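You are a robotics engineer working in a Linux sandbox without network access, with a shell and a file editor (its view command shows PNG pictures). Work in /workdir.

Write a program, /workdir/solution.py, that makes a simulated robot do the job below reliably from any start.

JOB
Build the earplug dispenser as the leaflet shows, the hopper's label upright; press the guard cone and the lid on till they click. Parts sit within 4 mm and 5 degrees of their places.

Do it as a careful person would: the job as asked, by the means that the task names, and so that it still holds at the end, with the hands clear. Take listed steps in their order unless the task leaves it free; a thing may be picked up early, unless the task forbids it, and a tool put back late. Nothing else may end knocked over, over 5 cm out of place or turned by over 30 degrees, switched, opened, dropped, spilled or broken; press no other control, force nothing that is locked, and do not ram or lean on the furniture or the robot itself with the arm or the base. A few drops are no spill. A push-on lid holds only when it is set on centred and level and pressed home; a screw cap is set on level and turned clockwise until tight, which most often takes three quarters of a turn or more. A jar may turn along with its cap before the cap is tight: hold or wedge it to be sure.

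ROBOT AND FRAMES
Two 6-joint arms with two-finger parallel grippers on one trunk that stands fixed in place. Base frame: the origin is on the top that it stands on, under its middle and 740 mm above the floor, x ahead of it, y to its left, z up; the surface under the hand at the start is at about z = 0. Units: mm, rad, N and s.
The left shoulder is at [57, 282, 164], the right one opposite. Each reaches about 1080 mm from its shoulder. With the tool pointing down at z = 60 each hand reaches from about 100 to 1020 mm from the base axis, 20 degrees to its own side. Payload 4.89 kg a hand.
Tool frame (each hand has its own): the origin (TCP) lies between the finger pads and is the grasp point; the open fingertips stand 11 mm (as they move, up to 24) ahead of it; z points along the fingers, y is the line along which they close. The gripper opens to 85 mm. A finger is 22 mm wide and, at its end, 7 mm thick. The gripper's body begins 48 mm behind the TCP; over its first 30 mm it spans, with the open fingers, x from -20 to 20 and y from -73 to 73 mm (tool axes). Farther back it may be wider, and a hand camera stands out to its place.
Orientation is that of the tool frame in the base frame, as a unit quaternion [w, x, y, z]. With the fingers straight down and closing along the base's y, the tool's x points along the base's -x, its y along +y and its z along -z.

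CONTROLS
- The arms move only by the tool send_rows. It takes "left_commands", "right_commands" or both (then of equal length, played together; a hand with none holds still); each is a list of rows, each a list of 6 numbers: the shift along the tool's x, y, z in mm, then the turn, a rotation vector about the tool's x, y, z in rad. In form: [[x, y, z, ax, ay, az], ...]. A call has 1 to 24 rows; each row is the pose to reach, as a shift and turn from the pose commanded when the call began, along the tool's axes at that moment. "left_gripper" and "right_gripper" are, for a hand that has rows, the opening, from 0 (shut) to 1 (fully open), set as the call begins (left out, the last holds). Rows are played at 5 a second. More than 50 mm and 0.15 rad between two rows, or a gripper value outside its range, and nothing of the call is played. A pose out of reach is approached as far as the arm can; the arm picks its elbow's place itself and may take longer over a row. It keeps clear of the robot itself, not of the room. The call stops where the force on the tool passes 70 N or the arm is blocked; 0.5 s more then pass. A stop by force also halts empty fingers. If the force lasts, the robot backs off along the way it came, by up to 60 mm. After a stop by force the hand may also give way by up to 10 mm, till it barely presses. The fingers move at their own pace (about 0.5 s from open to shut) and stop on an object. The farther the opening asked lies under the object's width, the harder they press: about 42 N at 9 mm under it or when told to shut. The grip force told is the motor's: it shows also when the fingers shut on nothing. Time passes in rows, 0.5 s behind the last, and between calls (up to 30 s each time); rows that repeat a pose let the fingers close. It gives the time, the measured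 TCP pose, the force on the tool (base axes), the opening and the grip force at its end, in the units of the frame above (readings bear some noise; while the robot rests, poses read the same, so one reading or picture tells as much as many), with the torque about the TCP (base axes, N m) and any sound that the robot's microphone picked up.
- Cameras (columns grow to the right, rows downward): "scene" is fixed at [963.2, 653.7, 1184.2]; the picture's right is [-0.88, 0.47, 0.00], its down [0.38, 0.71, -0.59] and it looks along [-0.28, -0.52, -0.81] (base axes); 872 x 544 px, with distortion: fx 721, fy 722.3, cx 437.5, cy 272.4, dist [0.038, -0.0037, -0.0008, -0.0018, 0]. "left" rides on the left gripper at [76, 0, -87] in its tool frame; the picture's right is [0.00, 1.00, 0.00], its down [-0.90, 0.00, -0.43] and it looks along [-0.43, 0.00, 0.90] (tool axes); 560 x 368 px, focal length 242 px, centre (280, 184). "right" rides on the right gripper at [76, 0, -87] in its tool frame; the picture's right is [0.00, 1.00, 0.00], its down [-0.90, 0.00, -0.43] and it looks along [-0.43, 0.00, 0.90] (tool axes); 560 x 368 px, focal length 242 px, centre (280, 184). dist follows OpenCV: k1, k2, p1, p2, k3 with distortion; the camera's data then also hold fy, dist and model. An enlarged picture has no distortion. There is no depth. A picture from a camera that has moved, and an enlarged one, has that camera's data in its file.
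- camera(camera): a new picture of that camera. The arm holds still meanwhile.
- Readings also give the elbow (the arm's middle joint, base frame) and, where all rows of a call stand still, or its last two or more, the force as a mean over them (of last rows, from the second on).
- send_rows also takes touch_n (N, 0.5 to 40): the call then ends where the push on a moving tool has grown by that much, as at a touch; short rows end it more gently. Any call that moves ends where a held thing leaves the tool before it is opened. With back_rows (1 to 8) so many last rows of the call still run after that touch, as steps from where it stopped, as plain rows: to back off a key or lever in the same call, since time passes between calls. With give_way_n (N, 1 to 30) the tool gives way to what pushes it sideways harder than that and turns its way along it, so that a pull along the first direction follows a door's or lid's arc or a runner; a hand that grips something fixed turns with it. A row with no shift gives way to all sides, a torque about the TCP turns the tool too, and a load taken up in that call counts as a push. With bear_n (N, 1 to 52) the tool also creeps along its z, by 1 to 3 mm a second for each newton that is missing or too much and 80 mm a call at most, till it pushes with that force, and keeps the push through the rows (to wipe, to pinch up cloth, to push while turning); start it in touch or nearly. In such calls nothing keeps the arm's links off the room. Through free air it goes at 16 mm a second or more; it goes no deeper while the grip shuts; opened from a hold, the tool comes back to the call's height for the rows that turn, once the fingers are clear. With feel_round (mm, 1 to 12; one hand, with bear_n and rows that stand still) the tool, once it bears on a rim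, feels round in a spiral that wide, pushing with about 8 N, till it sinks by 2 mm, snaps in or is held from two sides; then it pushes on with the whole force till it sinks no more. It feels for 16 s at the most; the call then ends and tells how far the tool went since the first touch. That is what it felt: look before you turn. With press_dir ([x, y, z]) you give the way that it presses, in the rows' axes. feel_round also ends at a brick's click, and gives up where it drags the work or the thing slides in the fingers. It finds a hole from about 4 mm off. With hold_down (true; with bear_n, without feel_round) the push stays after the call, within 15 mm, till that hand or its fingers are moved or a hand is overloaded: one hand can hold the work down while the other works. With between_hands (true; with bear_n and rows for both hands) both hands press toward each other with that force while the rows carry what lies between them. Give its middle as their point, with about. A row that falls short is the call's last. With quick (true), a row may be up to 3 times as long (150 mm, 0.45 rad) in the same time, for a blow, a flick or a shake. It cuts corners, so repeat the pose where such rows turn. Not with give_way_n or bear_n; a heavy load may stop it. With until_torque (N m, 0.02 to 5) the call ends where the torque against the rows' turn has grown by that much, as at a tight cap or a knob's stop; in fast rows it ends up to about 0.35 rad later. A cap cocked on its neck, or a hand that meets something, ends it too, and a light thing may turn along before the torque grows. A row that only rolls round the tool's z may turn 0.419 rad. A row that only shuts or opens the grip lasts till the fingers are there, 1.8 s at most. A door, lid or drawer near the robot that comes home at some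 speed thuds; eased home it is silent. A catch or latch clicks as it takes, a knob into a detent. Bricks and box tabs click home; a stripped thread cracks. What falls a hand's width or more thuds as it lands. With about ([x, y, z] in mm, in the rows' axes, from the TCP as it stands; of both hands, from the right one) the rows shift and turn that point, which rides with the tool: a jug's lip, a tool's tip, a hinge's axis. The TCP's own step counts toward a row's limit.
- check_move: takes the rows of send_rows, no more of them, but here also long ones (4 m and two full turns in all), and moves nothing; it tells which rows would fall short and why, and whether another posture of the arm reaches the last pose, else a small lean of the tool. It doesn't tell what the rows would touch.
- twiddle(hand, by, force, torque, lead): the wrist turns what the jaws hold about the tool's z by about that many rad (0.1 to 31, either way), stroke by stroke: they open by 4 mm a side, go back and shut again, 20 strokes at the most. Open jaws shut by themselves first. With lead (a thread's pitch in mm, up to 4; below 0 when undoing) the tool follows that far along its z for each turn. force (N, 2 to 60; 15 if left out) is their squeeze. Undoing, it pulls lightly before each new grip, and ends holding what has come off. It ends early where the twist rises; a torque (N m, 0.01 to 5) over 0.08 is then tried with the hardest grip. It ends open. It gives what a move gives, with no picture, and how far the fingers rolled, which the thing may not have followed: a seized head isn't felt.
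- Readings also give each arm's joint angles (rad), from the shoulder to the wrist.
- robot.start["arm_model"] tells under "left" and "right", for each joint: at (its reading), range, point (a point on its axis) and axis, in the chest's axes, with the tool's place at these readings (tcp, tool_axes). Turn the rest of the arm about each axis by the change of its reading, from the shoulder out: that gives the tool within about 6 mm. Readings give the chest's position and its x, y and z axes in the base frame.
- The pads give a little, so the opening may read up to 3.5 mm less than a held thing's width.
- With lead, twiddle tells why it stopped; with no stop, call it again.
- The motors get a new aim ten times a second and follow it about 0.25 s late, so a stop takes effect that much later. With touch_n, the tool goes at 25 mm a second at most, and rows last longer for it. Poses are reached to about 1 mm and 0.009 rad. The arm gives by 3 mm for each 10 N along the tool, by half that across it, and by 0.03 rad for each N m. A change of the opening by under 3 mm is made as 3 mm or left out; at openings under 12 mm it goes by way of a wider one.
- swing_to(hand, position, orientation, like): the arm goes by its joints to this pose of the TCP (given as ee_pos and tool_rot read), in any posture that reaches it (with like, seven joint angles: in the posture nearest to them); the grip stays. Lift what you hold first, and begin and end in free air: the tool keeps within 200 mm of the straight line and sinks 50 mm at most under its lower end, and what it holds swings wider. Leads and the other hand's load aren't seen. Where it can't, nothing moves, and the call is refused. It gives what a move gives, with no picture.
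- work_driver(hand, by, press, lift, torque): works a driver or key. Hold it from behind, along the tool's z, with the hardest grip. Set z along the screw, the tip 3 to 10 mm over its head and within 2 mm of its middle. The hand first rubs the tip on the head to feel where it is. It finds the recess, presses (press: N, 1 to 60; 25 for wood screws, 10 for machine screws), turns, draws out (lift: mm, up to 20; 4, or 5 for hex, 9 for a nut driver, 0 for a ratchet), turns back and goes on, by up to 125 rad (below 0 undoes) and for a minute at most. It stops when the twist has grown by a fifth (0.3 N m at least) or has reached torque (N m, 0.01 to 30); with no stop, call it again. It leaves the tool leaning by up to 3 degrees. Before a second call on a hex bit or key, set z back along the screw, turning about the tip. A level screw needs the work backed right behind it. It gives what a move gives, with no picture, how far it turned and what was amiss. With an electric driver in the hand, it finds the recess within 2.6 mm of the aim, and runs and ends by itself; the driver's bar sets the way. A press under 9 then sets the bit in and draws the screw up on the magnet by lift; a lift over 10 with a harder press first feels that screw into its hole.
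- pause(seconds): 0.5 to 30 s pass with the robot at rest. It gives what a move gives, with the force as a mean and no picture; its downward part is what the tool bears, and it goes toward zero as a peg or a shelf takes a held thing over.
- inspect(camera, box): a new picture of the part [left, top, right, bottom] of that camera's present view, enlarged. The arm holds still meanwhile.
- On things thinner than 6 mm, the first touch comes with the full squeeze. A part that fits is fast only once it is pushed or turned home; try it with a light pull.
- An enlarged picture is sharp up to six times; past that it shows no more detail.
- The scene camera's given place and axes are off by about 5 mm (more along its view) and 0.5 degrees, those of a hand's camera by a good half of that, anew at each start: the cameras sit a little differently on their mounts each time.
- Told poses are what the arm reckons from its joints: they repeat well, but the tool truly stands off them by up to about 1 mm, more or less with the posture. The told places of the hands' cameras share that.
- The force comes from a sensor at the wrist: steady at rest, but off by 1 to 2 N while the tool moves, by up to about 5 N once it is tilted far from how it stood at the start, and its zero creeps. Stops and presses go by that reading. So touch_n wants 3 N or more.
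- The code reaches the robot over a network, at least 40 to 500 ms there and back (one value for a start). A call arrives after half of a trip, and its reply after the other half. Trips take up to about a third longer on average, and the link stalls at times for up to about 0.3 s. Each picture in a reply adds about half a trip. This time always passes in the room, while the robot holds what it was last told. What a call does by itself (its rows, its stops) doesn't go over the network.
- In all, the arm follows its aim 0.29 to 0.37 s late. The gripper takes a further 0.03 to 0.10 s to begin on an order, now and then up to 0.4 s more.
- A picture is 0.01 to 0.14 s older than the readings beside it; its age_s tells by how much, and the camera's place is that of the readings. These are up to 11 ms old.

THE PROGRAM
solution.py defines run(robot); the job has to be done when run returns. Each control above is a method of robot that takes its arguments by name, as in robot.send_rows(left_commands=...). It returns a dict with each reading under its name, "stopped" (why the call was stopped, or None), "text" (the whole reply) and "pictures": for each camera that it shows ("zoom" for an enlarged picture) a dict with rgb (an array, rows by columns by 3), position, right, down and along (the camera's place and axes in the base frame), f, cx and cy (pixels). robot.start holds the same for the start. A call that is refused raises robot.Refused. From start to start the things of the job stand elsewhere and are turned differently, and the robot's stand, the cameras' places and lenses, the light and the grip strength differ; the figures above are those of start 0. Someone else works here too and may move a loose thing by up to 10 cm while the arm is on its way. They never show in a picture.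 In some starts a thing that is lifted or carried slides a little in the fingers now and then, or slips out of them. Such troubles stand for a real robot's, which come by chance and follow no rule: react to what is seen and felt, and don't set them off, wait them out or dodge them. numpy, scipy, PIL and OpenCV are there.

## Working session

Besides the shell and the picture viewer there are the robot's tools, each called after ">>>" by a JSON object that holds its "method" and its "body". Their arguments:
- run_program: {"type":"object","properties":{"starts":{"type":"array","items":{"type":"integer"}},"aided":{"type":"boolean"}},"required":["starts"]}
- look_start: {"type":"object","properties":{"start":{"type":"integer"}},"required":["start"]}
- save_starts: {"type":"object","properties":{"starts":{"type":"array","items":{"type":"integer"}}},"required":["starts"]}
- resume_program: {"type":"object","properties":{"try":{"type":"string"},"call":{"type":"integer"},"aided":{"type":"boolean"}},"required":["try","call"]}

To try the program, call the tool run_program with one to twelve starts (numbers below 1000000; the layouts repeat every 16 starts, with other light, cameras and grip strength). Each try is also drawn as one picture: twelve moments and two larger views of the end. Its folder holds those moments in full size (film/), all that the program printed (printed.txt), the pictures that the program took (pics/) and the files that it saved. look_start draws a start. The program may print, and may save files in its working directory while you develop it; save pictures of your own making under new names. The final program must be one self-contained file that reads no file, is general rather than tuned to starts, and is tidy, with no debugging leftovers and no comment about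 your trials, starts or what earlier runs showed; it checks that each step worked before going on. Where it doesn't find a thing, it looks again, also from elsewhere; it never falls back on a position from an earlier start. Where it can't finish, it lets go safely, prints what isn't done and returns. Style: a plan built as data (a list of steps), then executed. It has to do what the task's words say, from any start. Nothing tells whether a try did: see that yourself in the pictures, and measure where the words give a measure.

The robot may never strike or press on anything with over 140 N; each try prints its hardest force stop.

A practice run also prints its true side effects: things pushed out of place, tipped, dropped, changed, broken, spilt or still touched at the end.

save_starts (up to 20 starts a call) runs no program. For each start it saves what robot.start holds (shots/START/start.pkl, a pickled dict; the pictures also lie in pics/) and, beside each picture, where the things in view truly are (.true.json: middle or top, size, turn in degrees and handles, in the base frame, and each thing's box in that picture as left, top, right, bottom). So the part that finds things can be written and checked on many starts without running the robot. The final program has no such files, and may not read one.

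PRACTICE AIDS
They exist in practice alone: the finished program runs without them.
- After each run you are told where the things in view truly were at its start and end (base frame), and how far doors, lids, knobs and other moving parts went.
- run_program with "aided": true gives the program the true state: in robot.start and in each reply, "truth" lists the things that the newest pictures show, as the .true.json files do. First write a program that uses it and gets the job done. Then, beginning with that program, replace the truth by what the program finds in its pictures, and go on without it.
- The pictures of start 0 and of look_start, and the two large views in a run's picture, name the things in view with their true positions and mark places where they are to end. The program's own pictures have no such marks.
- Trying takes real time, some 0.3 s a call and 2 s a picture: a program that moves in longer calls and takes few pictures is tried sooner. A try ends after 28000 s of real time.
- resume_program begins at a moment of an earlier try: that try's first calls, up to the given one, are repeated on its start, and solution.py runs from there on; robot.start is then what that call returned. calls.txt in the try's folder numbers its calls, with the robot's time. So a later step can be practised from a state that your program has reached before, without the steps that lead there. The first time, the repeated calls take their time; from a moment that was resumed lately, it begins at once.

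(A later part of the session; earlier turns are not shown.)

```bash
cd /workdir && cat src/3_vision.py src/4_arm.py
```

```text
# ----------------------------------------------------------------------------------- vision

class View:
    """A picture without distortion, with the pose of its camera and the edges that it shows."""

    def __init__(self, picture, camera, tool=None, opening=None):
        self.rgb = np.asarray(picture["rgb"], np.float32)
        self.focal = picture["f"]
        self.centre = np.array([picture["cx"], picture["cy"]]) - 0.5
        self.camera, self.tool = camera, tool
        self.size = np.array(self.rgb.shape[1::-1])
        self.cover = [] if tool is None else [(gripper_blocks(opening), tool)]
        self.smooth = cv2.GaussianBlur(self.rgb, (0, 0), 1.0)
        gx, gy = (cv2.Sobel(self.smooth, -1, *order) / 8 for order in ((1, 0), (0, 1)))
        doubled = np.dstack([(gx * gx - gy * gy).sum(axis=2), 2 * (gx * gy).sum(axis=2)])
        power = norm(doubled, axis=2)
        self.grain = max(0.25, float(np.sqrt(np.percentile(power, 40))))
        angle = np.arctan2(doubled[..., 1], doubled[..., 0]) / 2
        across = np.dstack([np.cos(angle), np.sin(angle)])
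        pixels = np.dstack(np.meshgrid(*map(np.arange, self.size))).astype(np.float32)
        crest = power >= np.maximum(*(cv2.remap(power, pixels + way, None, cv2.INTER_LINEAR)
                                      for way in (across, -across)))
        # The edges' crests, as doubled angles with a length that levels off at about 1.
        crests = doubled * (crest / (power + (3 * self.grain) ** 2))[..., None]
        self.edge_field = 2.3 * cv2.GaussianBlur(crests, (0, 0), 0.9)

    def project(self, points):
        local = (points - self.camera[:3, 3]) @ self.camera[:3, :3]
        return local[..., :2] / np.maximum(local[..., 2:], 1e-3) * self.focal + self.centre

    def inside(self, pixels, margin=3):
        return ((pixels > margin) & (pixels < self.size - 1 - margin)).all(axis=-1)

    def pixel_size(self, point):
        return max(20.0, (point - self.camera[:3, 3]) @ self.camera[:3, 2]) / self.focal

    def outline(self, shape, place, others=(), gap=5.0):
        """The shape's unhidden edge points (base frame), their pixels and normals there."""
        eye = self.camera[:3, 3]
        spacing = gap * self.pixel_size(apply(place, shape.middle))
        edges = [body.edges(apply(inv(place), eye), spacing) for body in shape.bodies]
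        points = apply(place, np.vstack([e[0] for e in edges]))
        directions = np.vstack([e[1] for e in edges]) @ place[:3, :3].T
        for bodies, frame in [(shape.bodies, place), *((s.bodies, p) for s, p in others), *self.cover]:
            back = inv(frame)
            for body in bodies:
                free = ~body.hides(apply(back, eye), apply(back, points))
                points, directions = points[free], directions[free]
        pixels = self.project(points)
        along = self.project(points + 0.1 * directions) - pixels
        along /= norm(along, axis=1)[:, None] + 1e-12
        return points, pixels, along[:, ::-1] * (1, -1)

    def agreement(self, points, normals, shifts):
        """For each shift of an outline, how well the picture's edges run along it."""
        if len(points) < 8:
            return np.zeros(len(shifts))
        pixels = self.project(points + shifts[:, None]).clip(-9, 9999).astype(np.float32)
        seen = cv2.remap(self.edge_field, pixels, None, cv2.INTER_LINEAR)
        doubled = np.c_[normals[:, 0] ** 2 - normals[:, 1] ** 2, 2 * normals[:, 0] * normals[:, 1]]
        counted = np.maximum(self.inside(pixels).sum(axis=1), 0.6 * len(points))
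        return (seen * doubled).sum(axis=(1, 2)) / counted

    def nearest_edges(self, pixels, normals, reach):
        """How far along each normal the picture's edge lies, and how clear it is (0 to 1)."""
        steps = np.arange(-reach - 3, reach + 3.1, 0.5)
        across = pixels[:, None] + steps[:, None] * normals[:, None]
        along = normals[:, None, ::-1] * (1, -1)
        profile = np.mean([cv2.remap(self.rgb, (across + k * along).astype(np.float32), None,
                                     cv2.INTER_LINEAR, borderMode=cv2.BORDER_REPLICATE)
                           for k in range(-2, 3)], axis=0)
        slope = 2 * norm(gaussian_filter1d(profile, 1.8, axis=1, order=1), axis=2)
        before, here, after = slope[:, :-2], slope[:, 1:-1], slope[:, 2:]
        offsets = steps[1:-1] + 0.25 * (before - after) / np.minimum(before - 2 * here + after, -1e-6)
        peaks = (here > before) & (here >= after) & (abs(offsets) < reach)
        clarity = np.where(peaks, here ** 2 / (here ** 2 + (3 * self.grain) ** 2), 0)
        best = (clarity * np.exp(-2 * np.where(peaks, offsets / reach, 0) ** 2)).argmax(axis=1)
        rows = np.arange(len(pixels))
        return np.where(peaks, offsets, 0)[rows, best], clarity[rows, best]

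    def pulls(self, shape, place, others, reach):
        """Edge points, the way (per mm) that moves each along its normal, offsets and weights."""
        points, pixels, normals = self.outline(shape, place, others)
        inside = self.inside(pixels)
        points, pixels, normals = points[inside], pixels[inside], normals[inside]
        if not len(points):
            return points, points, np.empty(0), np.empty(0)
        offsets, clarity = self.nearest_edges(pixels, normals, reach)
        depth = (points - self.camera[:3, 3]) @ self.camera[:3, 2]
        ways = np.c_[normals * self.focal, -((pixels - self.centre) * normals).sum(axis=1)]
        weights = clarity ** 2 / (1 + (offsets / (0.3 * reach)) ** 2)
        return points, ways / depth[:, None] @ self.camera[:3, :3].T, offsets, weights

    def score(self, shape, place, others=()):
        points, _, normals = self.outline(shape, place, others)
        return float(self.agreement(points, normals, np.zeros((1, 3)))[0])


def leverage(points, ways, frame):
    """How the offsets change with a small shift and turn of the frame that carries the points."""
    local, ways = apply(inv(frame), points), ways @ frame[:3, :3]
    return np.c_[ways, np.cross(local, ways)]


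def twist(frame):
    return np.r_[frame[:3, 3], rotvec(frame)]


REACHES = (5, 4, 3, 3, 2, 2, 2)
EDGE_NOISE = 1.5            # pixels, with an allowance for neighbours that err alike
STANDING = (20, 20, 0.25, 0.002, 0.002, 0.2)
LEANING = (20, 20, 3.0, 0.06, 0.06, 0.2)


def fit(shape, place, view, freedom, others=(), expected=None, pivot=None):
    """Refine a pose on the edges; freedom is how far it may plausibly be from the expected."""
    pivot = pose(shape.middle) if pivot is None else pivot
    frame = place @ pivot
    home = frame if expected is None else expected @ pivot
    stiffness = np.diag(1 / np.square(freedom))
    for reach in REACHES:
        points, ways, offsets, weights = view.pulls(shape, frame @ inv(pivot), others, reach)
        lever = leverage(points, ways, frame)
        weighted = lever.T * weights / EDGE_NOISE ** 2
        step = np.linalg.solve(weighted @ lever + stiffness,
                               weighted @ offsets + stiffness @ twist(inv(frame) @ home))
        frame = frame @ pose(step[:3], step[3:])
    return frame @ inv(pivot)


def best_shifts(shape, place, view, shifts, others=(), count=1):
    """The shifted poses that agree best with the picture and lie apart, with their scores."""
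    points, _, normals = view.outline(shape, place, others, gap=7.0)
    scores = view.agreement(points, normals, shifts)
    apart = 3 * view.pixel_size(apply(place, shape.middle))
    found = []
    for _ in range(count):
        best = scores.argmax()
        found.append((scores[best], pose(shifts[best]) @ place))
        scores = np.where(norm(shifts - shifts[best], axis=1) > apart, scores, -1)
    return found


def track(shape, expected, view, freedom, others=(), reach=5.0, pivot=None):
    """The score and pose of a shape that is within reach of where it is expected."""
    step = max(reach / 25, view.pixel_size(apply(expected, shape.middle)))
    peaks = best_shifts(shape, expected, view, grid(reach, step), others, 2)
    fits = [fit(shape, start, view, freedom, others, expected, pivot)
            for start in (expected, *(place for _, place in peaks))]
    return max(((view.score(shape, place, others), place) for place in fits), key=lambda f: f[0])


def best_turn(shape, place, view, others=()):
    if not shape.fold:
        return place
    period = 2 * np.pi / shape.fold
    turns = [place @ upright((0, 0, 0), yaw) for yaw in np.arange(-period / 2, period / 2, 0.03)]
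    return max(turns, key=lambda turned: view.score(shape, turned, others))


def colour_share(shape, place, view, others=()):
    """How much of the shape's unhidden surface has its colour."""
    if not shape.colour:
        return 1.0
    faces = [((r0 + r1) / 2, (z0 + z1) / 2, 1) for r0, z0, r1, z1 in shape.bodies[0].sections()
             if abs(r1 - r0) > 2.5]
    probe = Shape("", [Body([face]) for face in faces])
    _, pixels, _ = view.outline(probe, place, [(shape, place), *others])
    pixels = pixels[view.inside(pixels)].round().astype(int)
    if not len(pixels):
        return 0.0
    red, green, blue = view.smooth[pixels[:, 1], pixels[:, 0]].T + 4
    return float(np.mean({"blue": (blue > 0.98 * red) & (blue > green),
                          "orange": (red > 1.35 * green) & (red > 1.6 * blue),
                          "green": (green > 0.98 * red) & (green > 1.1 * blue),
                          "white": (red > 0.95 * green) & (red < 1.35 * green)}[shape.colour]))


def candidates(shape, view, around, reach, others=(), count=4):
    """The likeliest upright poses within reach of a pose, at its height, with their scores."""
    core, tile = shape.core(), min(reach, 20.0)
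    peaks = []
    for shift in grid(reach + tile * 0.99, 2 * tile):
        place = pose(shift) @ around
        middle = apply(place, shape.middle)
        if view.inside(view.project(middle), -20):
            step = max(0.5, 1.1 * view.pixel_size(middle))
            peaks += best_shifts(core, place, view, grid(tile + step / 2, step), others)
    peaks.sort(key=lambda peak: -peak[0])
    found = []
    for _, place in peaks[:3 * count]:
        if len(found) < count and all(norm(place[:2, 3] - p[:2, 3]) > 8 for _, p in found):
            if colour_share(shape, place, view, others) > 0.5:
                found.append(track(shape, best_turn(shape, place, view, others), view, STANDING, others))
    return sorted(found, key=lambda peak: -peak[0])


def calibrate(mount, views, foot):
    """The camera's true mount on the tool and the foot's pose, from several views of the foot.

    The unknowns are the foot's pose, the mount's, and a small error in each of the arm's places.
    """
    freedom = np.r_[20, 20, 0.5, 0.002, 0.002, 0.2, [3.0] * 3, [0.006] * 3, [0.3] * 3 * len(views)]
    stiffness = np.diag(1 / freedom ** 2)
    found = np.zeros(len(freedom))
    feet = [seen for _, seen in views]
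    for reach in (2, *REACHES[1:]):
        matrix, vector = stiffness.copy(), -stiffness @ found
        for k, (view, _) in enumerate(views):
            slot = slice(12 + 3 * k, 15 + 3 * k)
            before = view.camera
            view.camera = pose(found[slot]) @ view.tool @ mount @ pose(found[6:9], found[9:12])
            place = foot @ pose(found[:3], found[3:6])
            seen = view.camera @ inv(before) @ feet[k] if feet[k] is not None else place
            points, ways, offsets, weights = view.pulls(FOOT, seen, (), reach)
            offsets = offsets + ((points - apply(place @ inv(seen), points)) * ways).sum(axis=1)
            lever = np.zeros((len(points), len(found)))
            lever[:, :6] = leverage(points, ways, place)
            lever[:, 6:12] = -leverage(points, ways, view.camera)
            lever[:, slot] = -ways
            matrix += lever.T * weights @ lever / EDGE_NOISE ** 2
            vector += lever.T * weights @ offsets / EDGE_NOISE ** 2
        found += np.linalg.solve(matrix, vector)
        feet = [None] * len(views)
    return mount @ pose(found[6:9], found[9:12]), foot @ pose(found[:3], found[3:6])


# ------------------------------------------------------------------------------------- arms

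FULL_OPENING = 85.0


def camera_pose(picture):
    result = pose(picture["position"])
    axes = np.column_stack([picture["right"], picture["down"], picture["along"]])
    result[:3, :3] = Rotation.from_matrix(axes).as_matrix()
    return result


class Arm:
    """One arm with its gripper and camera."""

    def __init__(self, robot, side):
        self.robot, self.side = robot, side
        self.sign = 1 if side == "left" else -1
        self.reading = robot.start
        self.lens = robot.start["pictures"][side]
        self.mount = inv(self.tool) @ camera_pose(self.lens)
        self.calibrated = False
        self.heard = ""

    @property
    def tool(self):
        w, x, y, z = self.reading[self.side + "_tool_rot"]
        return pose(self.reading[self.side + "_ee_pos"], Rotation.from_quat([x, y, z, w]).as_rotvec())

    @property
    def position(self):
        return self.tool[:3, 3]

    @property
    def opening(self):
        return self.reading[self.side + "_opening"]

    @property
    def force(self):
        return np.array(self.reading[self.side + "_contact_force"])

    def send(self, rows, opening=None, **options):
        """Play rows; returns why they were stopped, or None."""
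        options[self.side + "_commands"] = np.round(rows, 5).tolist()
        if opening is not None:
            options[self.side + "_gripper"] = float(np.clip(opening / FULL_OPENING, 0, 1))
        self.reading = self.robot.send_rows(**options)
        self.heard += self.reading["text"]
        return self.reading["stopped"]

    def move(self, target, step=35.0, opening=None, rest=2, **options):
        """Go straight to a pose, by at most step a row; returns why it was stopped, or None."""
        while True:
            way = twist(inv(self.tool) @ target)
            count = max(1, int(np.ceil(max(norm(way[:3]) / step, norm(way[3:]) / 0.12))))
            shares = np.arange(1, count + 1) / count
            if step > 10 and count > 1:
                shares = np.r_[0.4 / count, shares[:-1], 1 - 0.4 / count, 1]
            shares = np.r_[shares, np.ones(rest)]
            stopped = self.send(np.outer(shares[:24], way), opening, **options)
            if stopped or shares[:24][-1] == 1:
                return stopped

    def grip(self, opening):
        return self.send(np.zeros((3, 6)), opening)

    def rest(self):
        self.reading = self.robot.pause(seconds=0.5)

    def look(self, points=None):
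        """A picture, enlarged to hold just these points if there are any."""
        if points is None:
            picture = self.robot.camera(camera=self.side)["pictures"][self.side]
        else:
            local = apply(inv(self.tool @ self.mount), points)
            pixels = local[:, :2] / np.maximum(local[:, 2:], 20) * self.lens["f"]
            pixels += (self.lens["cx"], self.lens["cy"])
            size = np.array(self.lens["rgb"].shape[1::-1])
            share = np.clip(np.max(np.ptp(pixels, axis=0) / size), 0.2, 1.0)
            corner = np.clip((pixels.min(axis=0) + pixels.max(axis=0) - share * size) / 2,
                             0, (1 - share) * size)
            box = [int(v) for v in (*corner, *(corner + share * size))]
            picture = self.robot.inspect(camera=self.side, box=box)["pictures"]["zoom"]
        return View(picture, self.tool @ self.mount, self.tool, self.opening)


def hull(shape, place, margin):
    """Points round a shape, to frame it in a picture."""
    points = [(body.at[0] + x, body.at[1] + y, z + rise)
              for body in shape.bodies for radius, z, _ in body.outline
              for x, y in spaced(radius + margin, 8) for rise in (-margin / 2, margin / 2)]
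    return apply(place, points)
```

```bash
cd /workdir && cat src/5_job.py dev/hook.py dev/rep.py dev/t1.py
```

```text
def truth(arm):
    t=arm.reading.get('truth') or []
    return '; '.join('%s %s t%s y%s'%(x['name'].split()[-1],x['centre'],x['tilt'],x['yaw']) for x in t if 'tray' not in x['name'])
def show(T): return np.round(T[:3,3],2).tolist(), 'tilt',np.round(np.degrees(T[:2,2]),2).tolist(),'yaw',round(np.degrees(yaw_of(T)),1)
def say(arm,tag):
    tx=[l for l in arm.reading['text'].split('\n') if not l.startswith(('left_','right_','chest','clock','left joints','right joints'))]
    print('  ',tag,arm.position.round(2),'F',arm.force,'open',arm.opening,tx)
def run(robot):
    arms={s:Arm(robot,s) for s in ('left','right')}
    R,L=arms['right'],arms['left']
    L.move(tool_at((490,330,300)))
    known={}
    def scan(arm,shape,z,y):
        v=arm.look(); c=candidates(shape,v,upright((540,y,z)),220)
        print(shape.name,[(round(s,2),p[:2,3].round(1).tolist()) for s,p in c]); return c
    def close(arm,shape,place,others=(),reach=10,free=STANDING):
        v=arm.look(hull(shape,place,reach)); c=candidates(shape,v,place,reach,others,1)
        p=fit(shape,c[0][1] if c else place,v,free,others)
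        print('  close',v.idx,shape.name,round(v.score(shape,p,others),2),*show(p)); return p,v
    R.move(tool_at((490,-20,300)))
    foot=scan(R,FOOT,0,0)[0][1]
    def calib(arm,foot):
        vs=[]
        for yaw,h in ((0,200),(1.3,110),(-1.3,110)):
            arm.move(tool_at(foot[:3,3]+(0,0,h),yaw),rest=4)
            p,v=close(arm,FOOT,foot,free=LEANING); vs.append((v,p@upright((0,0,0),-np.round((yaw_of(p)-yaw_of(foot))/(2*np.pi/3))*2*np.pi/3)))
        f0=upright((*foot[:2,3],0),yaw_of(foot))
        m,foot=calibrate(arm.mount,vs,f0); print('mount',twist(inv(arm.mount)@m).round(4),*show(foot)); arm.mount=m
        return foot
    foot=calib(R,foot)
    R.move(tool_at((490,-280,300)))
    dish=scan(R,DISH,4,-300)[0][1]; hous=scan(R,HOUSING,4,-300)[0][1]
    R.move(tool_at((540,-310,220)))
    scan(R,HELD_UP_LEG,4,-300); legs=[upright((*t['centre'][:2],4)) for t in robot.start['truth'] if 'dispenser leg' in t['name']]
    def build(arm,shape,look,place,tip,width,base,basepose,seat,entry,safe,others=(),off=0,press=0,yaw=0):
        print('==',shape.name)
        z=tip-fingertip(width)+2*fingertip(width)
        g=lambda p: tool_at(p[:3,3]+(0,0,tip+fingertip(width))+upright((0,0,0),yaw)[:3,:3]@(0,off,0),yaw)
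        arm.move(raised(arm.tool,max(0,safe-arm.position[2])))
        t=g(place); t[2,3]=max(safe,t[2,3]+60); arm.move(t,opening=min(85,width+26))
        for k in range(4):
            arm.move(raised(g(place),60),rest=3,opening=min(85,width+26))
            place,v=close(arm,look,place)
            if v.score(look,place)>.5:
                arm.move(raised(g(place),35),rest=0)
                arm.move(g(place),step=5,touch_n=6); say(arm,'down')
                arm.grip(0); say(arm,'grip')
                if abs(arm.opening-width)<3.5 and arm.opening>1: break
                arm.grip(min(85,width+26))
            arm.move(raised(g(place),180),rest=3); print(truth(arm))
            place=candidates(look,arm.look(),place,120)[0][1]
        hold=inv(arm.tool)@place
        arm.move(raised(arm.tool,30),step=10,rest=3); say(arm,'lift')
        def inhand(hold):
            p=arm.tool@hold; v=arm.look(hull(shape,p,8))
            s0,p=best_shift(shape,p,v,grid(4,.4))
            q=fit(shape,p,v,(5,5,3,.1,.1,.1))
            h=inv(arm.tool)@q; print('  inhand',v.idx,round(v.score(shape,q),2),'change',twist(inv(hold)@h).round(3)); return h
        hold=inhand(hold)
        goal=lambda bp: bp@seat
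        def tool_for(bp):
            t=goal(bp); cur=yaw_of(arm.tool@hold)-tool_yaw(arm.tool)
            dy=wrap(cur-yaw_of(t),2*np.pi/shape.fold) if shape.fold else None
            dy=(cur-yaw_of(t)-dy) if shape.fold else cur-yaw_of(t)
            return t@upright((0,0,0),dy)@inv(hold)
        t=tool_for(basepose); zc=max(safe+tip+fingertip(width),t[2,3]+entry+40)
        arm.move(raised(arm.tool,zc-arm.position[2]),rest=0); t[2,3]=zc; arm.move(t,rest=0); say(arm,'carried')
        arm.move(raised(tool_for(basepose),entry+35),rest=3)
        basepose,v=close(arm,base,basepose,[(shape,arm.tool@hold),*others],free=STANDING if base is FOOT else LEANING)
        hold=inhand(hold)
        arm.move(raised(tool_for(basepose),entry+4),rest=3); say(arm,'mouth')
        print('   off',twist(inv(arm.tool)@raised(tool_for(basepose),entry+4)).round(3))
        arm.move(raised(tool_for(basepose),-6),step=1.5,touch_n=8); say(arm,'touch')
        print('   seat', *show(inv(basepose)@arm.tool@hold)); print('   ',truth(arm))
        if press:
            arm.send(np.zeros((8,6)),bear_n=press); say(arm,'press'); print('   seat', *show(inv(basepose)@arm.tool@hold))
        arm.grip(width+10); say(arm,'open')
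        placed=arm.tool@hold
        arm.move(raised(arm.tool,60),step=15,rest=3)
        placed,v=close(arm,shape,placed,[(base,basepose),*others],free=LEANING,reach=6)
        print('   rel', *show(inv(basepose)@placed)); print('   ',truth(arm))
        return basepose,placed
    foot,d=build(R,DISH,DISH,dish,10,58,FOOT,foot,pose((0,0,14.2)),4,130)
    done=[(DISH,d)]
    for leg,at in zip(legs,SOCKETS):
        foot,l=build(R,LEG,HELD_UP_LEG,leg,56,12,FOOT,foot,pose((*at,14.2)),22,140,done); done.append((LEG,l))
    foot,hous=build(R,HOUSING,HOUSING,hous,24,8,FOOT,foot,pose((0,0,86)),19,140,done)
    R.move(raised(R.tool,80)); R.move(tool_at((490,-330,300)))
    wheel=scan(L,WHEEL,4,280)[0][1]; cone=scan(L,CONE,4,280)[0][1]; hop=scan(L,HOPPER,4,280)[0][1]; lid=scan(L,LID,4,280)[0][1]
    vs=[]
    for yaw,h in ((0,260),(1.3,200),(-1.3,200)):
        L.move(tool_at(foot[:3,3]+(0,0,h),yaw),rest=4)
        p,v=close(L,FOOT,foot,done+[(HOUSING,hous)],free=LEANING); v.cover+=[(s.bodies,q) for s,q in done+[(HOUSING,hous)]]; vs.append((v,p))
    m,f2=calibrate(L.mount,vs,foot); print('mount',twist(inv(L.mount)@m).round(4),*show(f2)); L.mount=m
    hous,w=build(L,WHEEL,WHEEL,wheel,15,22,HOUSING,hous,pose((0,0,16.3)),39,170)
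    hous,c=build(L,CONE,CONE,cone,13.5,18,HOUSING,hous,pose((0,0,44.3)),11,170,[(WHEEL,w)],press=30)
    hous,h=build(L,HOPPER,HOPPER,hop,65,2.5,HOUSING,hous,pose((0,0,29.8)),14,190,[(WHEEL,w),(CONE,c)],off=40.75)
    h,l=build(L,LID,LID,lid,15,26,HOPPER,h,pose((0,0,88)),7,240,press=30)
    L.move(raised(L.tool,50)); L.move(tool_at((490,330,330)))


# ---- development hook (not part of the final program)
import pickle as _pk
_LOG={'views':[],'fits':[]}
_vinit=View.__init__
def _vi(self,picture,camera,tool=None,opening=None):
    _vinit(self,picture,camera,tool,opening); self.idx=len(_LOG['views'])
    _LOG['views'].append(dict(f=picture['f'],cx=picture['cx'],cy=picture['cy'],camera=camera,tool=tool,opening=opening,sum=int(np.asarray(picture['rgb']).astype(np.int64).sum()),truth=_TR.get('t')))
View.__init__=_vi
_TR={}
_fit=fit
def _nm(s): return next((k for k,v in globals().items() if v is s and k.isupper()),None) or s.name
def fit(shape,place,view,freedom,others=(),expected=None,pivot=None):
    out=_fit(shape,place,view,freedom,others,expected,pivot)
    _LOG['fits'].append(dict(view=view.idx,shape=_nm(shape),place=place,out=out,freedom=freedom,others=[(_nm(s),p) for s,p in others],expected=expected,pivot=pivot,camera=view.camera))
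    return out
class _Spy:
    def __init__(s,r): s._r=r; s.start=r.start; s.Refused=r.Refused
    def __getattr__(s,n):
        f=getattr(s._r,n)
        def g(**k):
            rep=f(**k)
            if rep.get('truth'): _TR['t']=rep['truth']
            for l in rep['text'].split('\n'):
                if any(w in l for w in ('leant','sound','heard','left the','blocked','slip')): print('      !',n,rep.get('clock'),l[:150])
            return rep
        return g
_run=run
def run(robot):
    try: _run(_Spy(robot))
    finally: _pk.dump(_LOG,open('log.pkl','wb'))
import glob, pickle, json, sys, os
import numpy as np, cv2
from PIL import Image
exec(''.join(open(f).read() for f in sorted(glob.glob('/workdir/src/[1-4]*.py'))))
np.set_printoptions(suppress=True,linewidth=200,precision=3)
class Run:
    def __init__(s,n):
        s.dir=glob.glob('/workdir/runs/%03d_*'%int(n))[0]; s.log=pickle.load(open(s.dir+'/log.pkl','rb')); s.fits=s.log['fits']; s.files=None
    def file(s,i):
        if s.files is None: s.files={int(np.asarray(Image.open(f).convert('RGB')).astype(np.int64).sum()):f for f in glob.glob(s.dir+'/pics/*.png')}
        return s.files[s.log['views'][i]['sum']]
    def view(s,i):
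        d=s.log['views'][i]; v=View(dict(rgb=np.asarray(Image.open(s.file(i)).convert('RGB')),f=d['f'],cx=d['cx'],cy=d['cy']),d['camera'],d['tool'],d['opening']); v.idx=i; return v
    def others(s,f): return [(globals()[n],p) for n,p in f['others']]
def overlay(v,items,k=1.5,text=''):
    im=(255*(v.rgb/255.)**.6).astype('u1'); im=cv2.resize(im,None,fx=k,fy=k,interpolation=cv2.INTER_CUBIC)
    for shape,place,others in items:
        pts,px,nr=v.outline(shape,place,others); ok=v.inside(px); px,nr=px[ok],nr[ok]
        if not len(px): continue
        off,cl=v.nearest_edges(px,nr,2)
        for p,o,c in zip((px+.5)*k-.5,off,cl): cv2.circle(im,(int(p[0]*8),int(p[1]*8)),9,(0,255,0) if c>.4 and abs(o)<.8 else (255,0,0),-1,cv2.LINE_AA,3)
    cv2.putText(im,text,(4,14),0,.5,(255,255,0),1)
    return im
def sheet(ims,out='/workdir/view/a.png',cols=2):
    h=max(i.shape[0] for i in ims); w=max(i.shape[1] for i in ims)
    ims=[cv2.copyMakeBorder(i,0,h-i.shape[0],0,w-i.shape[1],0) for i in ims]
    while len(ims)%cols: ims.append(np.zeros_like(ims[0]))
    Image.fromarray(np.vstack([np.hstack(ims[i:i+cols]) for i in range(0,len(ims),cols)])).save(out)
def show(T): return '%s tilt %s yaw %.1f'%(np.round(T[:3,3],2).tolist(),np.round(np.degrees(T[:2,2]),2).tolist(),np.degrees(yaw_of(T)))
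if __name__=='__main__':
    r=Run(sys.argv[1]); ims=[]
    for i in map(int,sys.argv[2:]):
        v=r.view(i); last={}
        for f in r.fits:
            if f['view']==i: last[f['shape']]=f
        ims.append(overlay(v,[(globals()[f['shape']],f['out'],r.others(f)) for f in last.values()],1.5 if len(sys.argv)<7 else 1.0,str(i)))
    sheet(ims,cols=2 if len(ims)<5 else 3)
import sys,time; sys.path.insert(0,'dev')
from rep import *
HELD_UP_LEG=RACKED_LEG
import rep; rep.HELD_UP_LEG=RACKED_LEG
r=Run(8)
F=upright((502.5,-23,0),np.radians(-25.6)); ims=[]
for i in (9,14,19,24,29):
    v=r.view(i); f=[f for f in r.fits if f['view']==i][-1]; o=r.others(f); t=time.time()
    s,p=track(FOOT,pose((-2,1,0))@F,v,STANDING,o); print(i,round(s,2),show(p),'old',round(v.score(FOOT,f['out'],o),2),round(time.time()-t,2),v.grain)
    if i in(19,29): ims.append(overlay(v,[(FOOT,p,o)]))
for i in range(len(r.log['views'])):
    fs=[f for f in r.fits if f['view']==i]
    if fs and i>6: f=fs[-1]; v=r.view(i); print(i,f['shape'],round(v.score(globals()[f['shape']],f['out'],r.others(f)),2),end='; ')
print()
for i,shapes,y in ((0,[FOOT],0),(4,[DISH,HOUSING,RACKED_LEG],-300),(6,[RACKED_LEG],-300),(32,[WHEEL,CONE,HOPPER,LID],280)):
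    v=r.view(i)
    for sh in shapes:
        t=time.time(); c=candidates(sh,v,upright((540,y,0 if sh is FOOT else 4)),220,count=5); print(i,sh.name,[(round(s,2),p[:2,3].round().tolist()) for s,p in c],round(time.time()-t,1))
v=r.view(20); f=[f for f in r.fits if f['view']==20][-1]; ims.append(overlay(v,[(LEG,f['out'],[])]))
v=r.view(32); im=overlay(v,[]); 
for b in gripper_blocks(v.opening):
    c=np.array([[x,y,z] for x in (b.low[0],b.high[0]) for y in (b.low[1],b.high[1]) for z in (b.low[2],b.high[2])]); h=cv2.convexHull((v.project(apply(v.tool,c))*1.5).astype('i4')); cv2.polylines(im,[h],True,(255,255,0))
ims.append(im); sheet(ims)
```

View /workdir/start0/pics/000_scene.png

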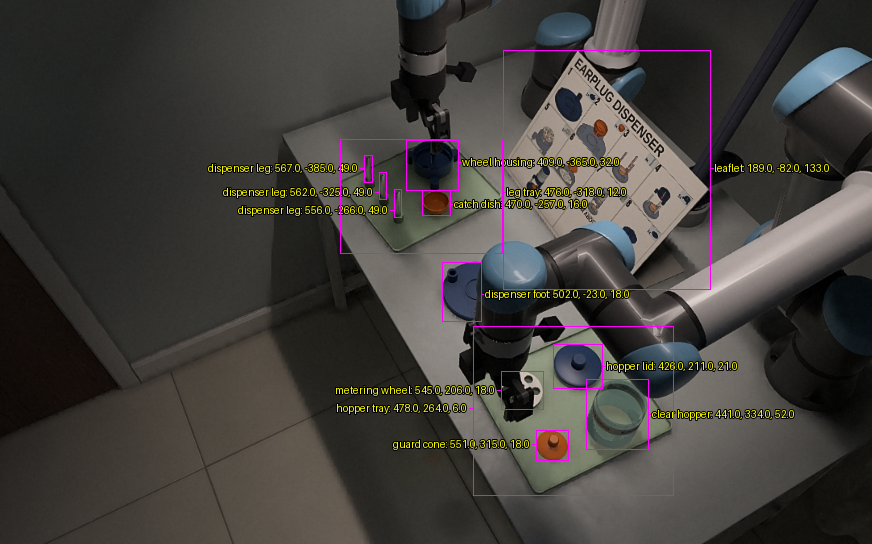

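```bash
cd /workdir && cat runs/008_start0/printed.txt | cut -c1-260 | head -150; ls runs/008_start0 ; cat shots/0/pics/*scene*.true.json | head -c 3500
```

```text
foot [(0.66, [505.7, -20.8]), (0.28, [446.9, 219.6]), (0.27, [403.9, 208.6]), (0.23, [493.3, -65.7])]
  close 1 foot 0.83 [505.15, -20.95, 4.61] tilt [-0.61, -0.07] yaw -25.6
  close 2 foot 0.83 [501.09, -20.81, 4.81] tilt [-0.1, -0.43] yaw -25.6
  close 3 foot 0.81 [504.91, -24.52, 4.78] tilt [-0.21, 0.25] yaw -25.6
mount [-1.7824e+00 -2.3009e+00  3.4192e+00  6.9000e-03 -1.2000e-03  0.0000e+00] [502.49, -23.17, 0.11] tilt [-0.05, -0.04] yaw -25.6
catch dish [(0.97, [470.2, -257.3]), (0.7, [479.1, -258.7])]
wheel housing [(0.69, [419.9, -364.6])]
leg [(0.53, [556.6, -265.5]), (0.52, [446.1, -314.9]), (0.49, [562.0, -325.3]), (0.46, [567.3, -385.2])]
== catch dish
  close 7 catch dish 0.85 [469.93, -256.55, 4.08] tilt [-0.07, 0.01] yaw -0.0
   down [ 470.1 -256.2   32.9] F [-0.1  0.2  0.9] open 85.2 []
   grip [ 470.1 -256.2   33.1] F [0.  0.6 0.9] open 57.5 []
   lift [ 470.5 -256.4   63. ] F [0.5 0.1 0.4] open 57.5 []
  inhand 8 0.79 change [-0.51   0.844  0.826  0.02   0.001 -0.   ]
   carried [503.7 -23.5 159.8] F [-0.5  0.4  0.6] open 56.8 []
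  close 9 foot 0.78 [502.48, -22.85, 0.14] tilt [-0.21, 0.0] yaw -25.7
  inhand 10 0.76 change [-0.042 -0.078  0.079 -0.004  0.006  0.   ]
   mouth [502.8 -23.4  50.6] F [-0.5  0.4 -0.4] open 56.8 []
   off [-0.076  0.594  0.125 -0.002 -0.004 -0.002]
   touch [502.8 -22.8  42.7] F [ 0.7 -0.1  1.5] open 56.8 ["stopped in row 9 (right hand): the force on the tool changed by as much as was asked; the commanded pose now lies on the row's line, as far along as the tool got"]
   seat [0.06, -0.15, 14.44] tilt [-0.26, 0.25] yaw 26.2
    foot [502.0, -23.0, 18.0] t0 y-25.0; leg [567.0, -385.0, 49.0] t0 y95.0; leg [562.0, -325.0, 49.0] t0 y95.0; leg [556.0, -266.0, 49.0] t0 y95.0; dish [503.0, -23.0, 26.0] t0 y103.0; housing [409.0, -365.0, 32.0] t0 y95.0; wheel [545.0, 206.0, 18.0] t0 y87.
   open [502.8 -22.8  42.7] F [0.3 0.2 0.8] open 68.5 []
  close 11 catch dish 0.83 [502.84, -23.09, 14.3] tilt [-0.0, 0.13] yaw 0.5
   rel [0.47, -0.04, 14.16] tilt [0.13, 0.21] yaw 26.2
    foot [502.0, -23.0, 18.0] t0 y-25.0; leg [567.0, -385.0, 49.0] t0 y95.0; leg [562.0, -325.0, 49.0] t0 y95.0; leg [556.0, -266.0, 49.0] t0 y95.0; dish [503.0, -23.0, 26.0] t0 y103.0; housing [409.0, -365.0, 32.0] t0 y95.0; wheel [545.0, 206.0, 18.0] t0 y87.
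== leg
  close 12 leg 0.8 [567.34, -385.03, 4.83] tilt [-0.1, 0.14] yaw 0.0
   down [ 567.2 -385.1   85.4] F [-0.7 -0.3  0.9] open 38.5 []
   grip [ 567.2 -385.1   85.6] F [-0.3  0.1  0.7] open 12.0 []
   lift [ 566.9 -385.   115.4] F [ 0.3 -0.1 -0.2] open 12.0 []
  inhand 13 0.84 change [ 0.18  -0.386 -0.837 -0.007  0.005  0.   ]
   carried [524.8  26.4 222.1] F [0.3 0.  0.1] open 12.0 []
  close 14 foot 0.78 [502.64, -22.93, 0.27] tilt [-0.09, 0.06] yaw -25.6
  inhand 15 0.84 change [ 0.656  0.008 -1.649 -0.005  0.011  0.   ]
   mouth [524.2  26.6 123.8] F [0.  1.1 0.4] open 12.0 []
   off [-0.315  0.172  0.128 -0.005 -0.     0.002]
   touch [525.3  26.9  95.4] F [0.  0.5 1.5] open 12.0 ["stopped in row 24 (right hand): the force on the tool changed by as much as was asked; the commanded pose now lies on the row's line, as far along as the tool got"]
   seat [0.23, 56.11, 11.91] tilt [0.3, 0.23] yaw 25.6
    foot [502.0, -23.0, 18.0] t0 y-25.0; leg [526.0, 27.0, 59.0] t1 y96.0; leg [562.0, -325.0, 49.0] t0 y95.0; leg [556.0, -266.0, 49.0] t0 y95.0; dish [503.0, -23.0, 26.0] t0 y103.0; housing [409.0, -365.0, 32.0] t0 y95.0; wheel [545.0, 206.0, 18.0] t0 y87.0;
   open [525.2  26.9  95.3] F [-0.1  0.6  0.6] open 22.5 []
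  close 16 leg 0.88 [525.45, 27.47, 13.51] tilt [0.72, 0.1] yaw -0.0
   rel [-1.21, 55.3, 13.26] tilt [0.71, 0.39] yaw 25.6
    foot [502.0, -23.0, 18.0] t0 y-25.0; leg [526.0, 27.0, 59.0] t0 y96.0; leg [562.0, -325.0, 49.0] t0 y95.0; leg [556.0, -266.0, 49.0] t0 y95.0; dish [503.0, -23.0, 26.0] t0 y103.0; housing [409.0, -365.0, 32.0] t0 y95.0; wheel [545.0, 206.0, 18.0] t0 y87.0;
== leg
  close 17 leg 0.83 [561.71, -325.5, 4.88] tilt [-0.15, 0.07] yaw 0.0
   down [ 562.1 -325.2   85.7] F [-0.3 -0.2  1. ] open 38.5 []
   grip [ 562.1 -325.2   85.9] F [-0.4  0.4  1.1] open 12.0 []
   lift [ 562.2 -325.4  115.7] F [-0.4  0.1 -0.6] open 12.0 []
  inhand 18 0.72 change [ 0.068  0.377 -1.36  -0.003  0.01   0.   ]
   carried [446.7 -27.  221. ] F [0.1 0.  0.1] open 12.0 []
  close 19 foot 0.69 [498.68, -23.34, 3.76] tilt [0.13, 0.09] yaw -27.2
  inhand 20 0.87 change [ 0.747  0.095 -2.012 -0.003  0.015  0.   ]
   mouth [440.9 -27.1 128.3] F [-0.7  0.   0.3] open 12.0 []
   off [ 0.216  0.378 -0.156  0.    -0.004  0.004]
   touch [441.  -26.4 117.9] F [-0.2  1.   1.4] open 12.0 ["stopped in row 11 (right hand): the force on the tool changed by as much as was asked; the commanded pose now lies on the row's line, as far along as the tool got"]
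   seat [-48.68, -27.74, 29.64] tilt [0.2, 0.1] yaw 27.6
    foot [502.0, -23.0, 18.0] t0 y-25.0; leg [526.0, 27.0, 59.0] t0 y96.0; leg [441.0, -26.0, 81.0] t1 y96.0; leg [556.0, -266.0, 49.0] t0 y95.0; dish [503.0, -23.0, 26.0] t0 y103.0; housing [409.0, -365.0, 32.0] t0 y95.0; wheel [545.0, 206.0, 18.0] t0 y87.0; 
   open [441.  -26.4 117.9] F [-0.3  0.8  0.6] open 22.5 []
  close 21 leg -0.04 [435.35, -26.6, 33.75] tilt [0.98, -0.09] yaw 0.5
   rel [-54.87, -31.9, 29.85] tilt [0.84, 0.23] yaw 27.6
    foot [502.0, -23.0, 18.0] t0 y-25.0; leg [526.0, 27.0, 59.0] t0 y96.0; leg [420.0, -197.0, 6.0] t90 y-85.0; leg [556.0, -266.0, 49.0] t0 y95.0; dish [503.0, -24.0, 26.0] t0 y104.0; housing [409.0, -365.0, 32.0] t0 y95.0; wheel [545.0, 206.0, 18.0] t0 y87.0
== leg
  close 22 leg 0.87 [555.82, -265.21, 4.5] tilt [-0.04, -0.02] yaw -0.0
   down [ 556.1 -264.9   84.8] F [-0.1  0.6  1.1] open 38.5 []
   grip [ 556.1 -264.8   84.9] F [-0.1  0.6  1.4] open 12.0 []
   lift [ 555.9 -264.9  114.3] F [-0.2  0.2  0.2] open 12.0 []
  inhand 23 0.87 change [ 0.412  0.282 -1.163 -0.004  0.006  0.   ]
   carried [528.  -70.1 220.3] F [-0.1  0.3 -0.2] open 12.0 []
  close 24 foot 0.8 [500.87, -24.43, 3.66] tilt [0.45, -0.07] yaw -25.7
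  inhand 25 0.89 change [ 0.335 -0.046 -0.901 -0.001  0.006 -0.   ]
   mouth [531.7 -71.2 126.3] F [-0.3  0.7 -0.1] open 12.0 []
   off [-0.062  0.224  0.275 -0.001 -0.001 -0.004]
   touch [533.  -70.   95.1] F [1.8 2.6 3. ] open 12.0 []
   seat [49.46, -26.2, 9.29] tilt [-0.17, -0.25] yaw 25.8
    foot [502.0, -23.0, 18.0] t0 y-26.0; leg [526.0, 27.0, 59.0] t0 y96.0; leg [420.0, -197.0, 6.0] t90 y-85.0; leg [533.0, -70.0, 59.0] t1 y96.0; dish [502.0, -24.0, 26.0] t0 y103.0; housing [409.0, -365.0, 32.0] t0 y95.0; wheel [545.0, 206.0, 18.0] t0 y87.0;
   open [532.3 -70.7  93.9] F [-0.1 -0.3  0.4] open 22.5 []
  close 26 leg 0.78 [533.43, -69.29, 13.31] tilt [0.72, 0.11] yaw 0.1
   rel [48.74, -26.3, 9.95] tilt [0.17, 0.27] yaw 25.8
    foot [502.0, -23.0, 18.0] t0 y-26.0; leg [526.0, 27.0, 59.0] t0 y96.0; leg [420.0, -197.0, 6.0] t90 y-85.0; leg [534.0, -69.0, 59.0] t0 y96.0; dish [502.0, -24.0, 26.0] t0 y103.0; housing [409.0, -365.0, 32.0] t0 y95.0; wheel [545.0, 206.0, 18.0] t0 y87.0;
== wheel housing
  close 27 wheel housing 0.75 [419.69, -364.16, 3.92] tilt [0.06, 0.17] yaw -24.7
   down [ 419.7 -364.3   52. ] F [-0.1 -0.1  0.3] open 34.5 []
   grip [ 419.7 -364.4   52. ] F [-0.2 -0.1  1. ] open 8.0 []
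   lift [ 419.2 -364.2   81.9] F [ 0.   0.2 -0.7] open 8.0 []
  inhand 28 0.74 change [ 0.252  0.028  0.295  0.001 -0.002 -0.   ]
   carried [501.2 -24.3 195.7] F [-0.3  0.2 -0.3] open 8.0 []
  close 29 foot 0.87 [502.26, -22.85, -0.27] tilt [0.34, 0.01] yaw -23.3
  inhand 30 0.72 change [-0.252  0.076 -0.186  0.002  0.006  0.007]
   mouth [503.4 -23.5 155.8] F [ 0.3  0.3 -0.2] open 8.0 []
   off [ 0.575  0.409 -0.887  0.009 -0.002  0.004]
   touch [502.8 -23.3 135.4] F [-0.5 -0.2  0.5] open 8.0 ["stopped in row 18 (right hand): the force on the tool changed by as much as was asked; the commanded pose now lies on the row's line, as far along as the tool got"]
   seat [0.05, -0.23, 87.7] tilt [-0.01, 0.05] yaw 0.2
    foot [502.0, -23.0, 18.0] t0 y-26.0; leg [526.0, 27.0, 59.0] t1 y96.0; leg [420.0, -197.0, 6.0] t90 y-85.0; leg [535.0, -69.0, 59.0] t2 y96.0; dish [502.0, -24.0, 26.0] t0 y103.0; housing [493.0, -24.0, 115.0] t1 y96.0; wheel [545.0, 206.0, 18.0] t0 y87.0;
   open [502.8 -23.3 135.4] F [-0.2  0.2  0.2] open 17.5 []
  close 31 wheel housing 0.59 [497.72, -23.39, 85.18] tilt [-0.89, 0.17] yaw -25.1
   rel [-4.42, -2.51, 85.43] tilt [-1.2, -0.34] yaw -1.8
    foot [502.0, -23.0, 18.0] t0 y-26.0; leg [525.0, 27.0, 59.0] t2 y95.0; leg [420.0, -197.0, 6.0] t90 y-85.0; leg [533.0, -69.0, 59.0] t2 y94.0; dish [502.0, -24.0, 26.0] t0 y103.0; housing [487.0, -24.0, 111.0] t8 y94.0; wheel [545.0, 206.0, 18.0] t0 y87.0;
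metering wheel [(0.84, [538.2, 207.1]), (0.29, [514.3, 223.6]), (0.29, [511.3, 198.5]), (0.23, [555.5, 223.2])]
guard cone [(0.58, [543.7, 315.8])]
hopper [(0.76, [434.6, 335.9]), (0.58, [423.7, 229.5]), (0.44, [420.0, 219.2]), (0.41, [522.2, 223.7])]
lid [(0.93, [419.4, 212.8])]
  close 36 foot 0.91 [497.22, -22.77, -3.71] tilt [-0.01, -0.08] yaw -27.1
  close 37 foot 0.71 [500.3, -27.32, -3.76] tilt [0.37, 0.3] yaw -25.8
  close 38 foot 0.59 [501.09, -18.9, -3.4] tilt [0.74, -0.37] yaw -31.4
mount [-3.5580e-01  3.9161e+00 -1.4736e+00 -5.1000e-03 -3.0000e-04 -1.0000e-04] [501.86, -23.23, -0.36] tilt [0.33, 0.01] yaw -25.8
== metering wheel
  close 39 metering wheel 0.92 [545.4, 205.26, 3.99] tilt [0.29, 0.02] yaw 26.8
   down [545.9 205.8  42.9] F [-0.4  0.6  0.1] open 48.5 []
   grip [545.9 205.6  43.1] F [-0.1  0.9  0.1] open 22.0 []
   lift [545.5 205.8  72.8] F [ 0.   0.6 -1.1] open 22.0 []
  inhand 40 0.83 change [ 0.455  0.067  0.207  0.002 -0.003 -0.002]
   carried [495.8 -23.4 219.6] F [ 0.5  1.3 -0.8] open 22.0 []
  close 41 wheel housing 0.69 [497.99, -23.13, 84.26] tilt [-1.54, -0.82] yaw -26.1
  inhand 42 0.83 change [-0.086 -0.003 -0.15   0.002  0.006 -0.002]
   mouth [496.5 -23.7 182.7] F [-0.2  0.7 -0.3] open 22.0 []
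   off [ 0.218 -0.038  0.1    0.    -0.002  0.006]
   touch [496.1 -24.  139.3] F [-0.4  0.6  1.5] open 22.0 ["stopped in row 10 (left hand): the force on the tool changed by as much as was asked; the commanded pose now lies on the row's line, as far along as the tool got"]
   seat [-0.03, -0.36, 16.02] tilt [-0.07, 0.08] yaw 59.9
    foot [502.0, -23.0, 18.0] t0 y-26.0; leg [525.0, 27.0, 59.0] t2 y95.0; leg [420.0, -197.0, 6.0] t90 y-85.0; leg [533.0, -70.0, 59.0] t2 y95.0; dish [502.0, -24.0, 26.0] t0 y103.0; housing [487.0, -25.0, 110.0] t8 y94.0; wheel [497.0, -24.0, 114.0] t8 y93.0
   open [496.2 -24.  139.3] F [ 0.2  0.5 -0.3] open 31.5 []
  close 43 metering wheel 0.92 [499.02, -23.85, 100.66] tilt [-8.15, -0.54] yaw 33.0
   rel [1.53, 0.21, 16.37] tilt [-6.06, -2.66] yaw 59.2
    foot [502.0, -23.0, 18.0] t0 y-26.0; leg [525.0, 27.0, 59.0] t2 y95.0; leg [420.0, -197.0, 6.0] t90 y-85.0; leg [533.0, -70.0, 59.0] t2 y95.0; dish [502.0, -24.0, 26.0] t0 y103.0; housing [487.0, -25.0, 110.0] t8 y95.0; wheel [497.0, -24.0, 114.0] t8 y93.0
== guard cone
  close 44 guard cone 0.87 [550.79, 315.17, 3.92] tilt [0.37, 0.01] yaw 0.0
   down [551.2 315.4  41.7] F [-0.5  0.3 -0.2] open 43.5 []
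   grip [551.2 315.4  42. ] F [-0.5  0.4  0.5] open 18.0 []
   lift [551.1 315.3  71.9] F [ 0.2  0.4 -1.4] open 18.0 []
  inhand 45 0.72 change [ 0.55   0.169  0.005  0.002  0.    -0.   ]
   carried [496.3 -24.5 218.1] F [ 0.8  1.2 -0.8] open 18.0 []
  close 46 wheel housing 0.76 [499.04, -23.7, 84.39] tilt [-2.78, -0.45] yaw -26.1
  inhand 47 0.73 change [ 0.019 -0.034 -0.045 -0.     0.001  0.   ]
   mouth [494.6 -24.3 181.7] F [-0.1  0.4 -0.6] open 18.0 []
   off [ 0.007  0.081  0.011 -0.001 -0.    -0.002]
   touch [494.6 -24.6 169.1] F [-0.7  1.   3.3] open 18.0 ["stopped in row 14 (left hand): the force on the tool changed by as much as was asked; the commanded pose now lies on the row's line, as far along as the tool got"]
   seat [0.49, -0.2, 46.71] tilt [-0.34, -0.1] yaw 26.5
    foot [502.0, -23.0, 18.0] t0 y-26.0; leg [526.0, 27.0, 59.0] t1 y95.0; leg [420.0, -197.0, 6.0] t90 y-85.0; leg [534.0, -70.0, 59.0] t1 y95.0; dish [502.0, -24.0, 26.0] t0 y103.0; housing [489.0, -25.0, 111.0] t7 y95.0; wheel [498.0, -24.0, 115.0] t7 y93.0
      ! send_rows 334.3 heard: snap
   press [493.9 -25.3 163.7] F [-10.1   2.1  28.5] open 18.0 ['heard: snap']
   seat [0.02, -1.43, 41.36] tilt [-0.44, 0.1] yaw 26.5
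   open [492.9 -25.4 164.9] F [ 0.4  0.7 -0.4] open 28.5 []
  close 48 guard cone 0.71 [494.74, -24.46, 127.21] tilt [-6.57, -0.74] yaw 0.3
   rel [-1.8, -1.35, 42.98] tilt [-3.28, -1.94] yaw 26.5
    foot [502.0, -23.0, 18.0] t0 y-26.0; leg [525.0, 27.0, 59.0] t2 y94.0; leg [420.0, -197.0, 6.0] t90 y-85.0; leg [533.0, -70.0, 59.0] t2 y94.0; dish [503.0, -24.0, 26.0] t0 y103.0; housing [487.0, -25.0, 110.0] t9 y94.0; wheel [496.0, -24.0, 114.0] t9 y93.0
== hopper
  close 49 hopper 0.71 [440.54, 334.06, 3.63] tilt [0.26, -0.09] yaw -0.0
   down [441.2 375.2  92.9] F [ 0.2  1.1 -0.3] open 28.5 []
   grip [441.1 375.2  93. ] F [-0.4  0.8 -0.3] open 4.5 []
   lift [440.4 375.2 122.3] F [-0.6  1.1 -1.7] open 4.5 []
calls.txt
film
film.png
log.pkl
pics
printed.txt
solution.py
{"time_s": 0.0, "things": [{"name": "dispenser foot", "centre": [502.0, -23.0, 18.0], "size": [140.0, 140.0, 36.0], "yaw": -25.0, "tilt": 0, "foot_top_z": [0.0, 36.0], "box": [442, 262, 481, 321]}, {"name": "dispenser leg", "centre": [567.0, -385.0, 49.0], "size": [12.0, 12.0, 90.0], "yaw": 95.0, "tilt": 0, "foot_top_z": [4.0, 94.0], "box": [364, 155, 372, 182]}, {"name": "dispenser leg", "centre": [562.0, -325.0, 49.0], "size": [12.0, 12.0, 90.0], "yaw": 95.0, "tilt": 0, "foot_top_z": [4.0, 94.0], "box": [379, 172, 386, 199]}, {"name": "dispenser leg", "centre": [556.0, -266.0, 49.0], "size": [12.0, 12.0, 90.0], "yaw": 95.0, "tilt": 0, "foot_top_z": [4.0, 94.0], "box": [394, 189, 401, 217]}, {"name": "catch dish", "centre": [470.0, -257.0, 16.0], "size": [58.0, 58.0, 24.0], "yaw": 95.0, "tilt": 0, "foot_top_z": [4.0, 28.0], "box": [422, 190, 450, 215]}, {"name": "wheel housing", "centre": [409.0, -365.0, 32.0], "size": [119.0, 113.0, 55.0], "yaw": 95.0, "tilt": 0, "foot_top_z": [4.0, 59.0], "box": [406,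 140, 458, 190]}, {"name": "metering wheel", "centre": [545.0, 206.0, 18.0], "size": [76.0, 76.0, 28.0], "yaw": 87.0, "tilt": 0, "foot_top_z": [4.0, 32.0], "box": [501, 371, 543, 409]}, {"name": "clear hopper", "centre": [441.0, 334.0, 52.0], "size": [84.0, 84.0, 95.0], "yaw": -44.0, "tilt": 0, "foot_top_z": [4.0, 99.0], "box": [586, 379, 648, 449]}, {"name": "guard cone", "centre": [551.0, 315.0, 18.0], "size": [54.0, 51.0, 28.0], "yaw": 87.0, "tilt": 0, "foot_top_z": [4.0, 32.0], "box": [536, 430, 568, 460]}, {"name": "hopper lid", "centre": [426.0, 211.0, 21.0], "size": [88.0, 88.0, 33.0], "yaw": 87.0, "tilt": 0, "foot_top_z": [4.0, 37.0], "box": [553, 344, 602, 388]}, {"name": "hopper tray", "centre": [478.0, 264.0, 6.0], "size": [240.0, 280.0, 11.0], "yaw": 87.0, "tilt": 0, "foot_top_z": [0.0, 11.0], "box": [473, 326, 673, 495]}, {"name": "leg tray", "centre": [476.0, -318.0, 12.0], "size": [240.0, 280.0, 24.0], "yaw": 95.0, "tilt": 0, "foot_top_z": [0.0, 24.0], "box": [340, 139, 502, 253]}, {"name": "leaflet", "centre": [189.0, -82.0, 133.0], "size": [420.0, 193.0, 265.0], "yaw": 87.0, "tilt": 0, "foot_top_z": [0.0, 265.0], "box": [503, 50, 710, 289]}]}
```

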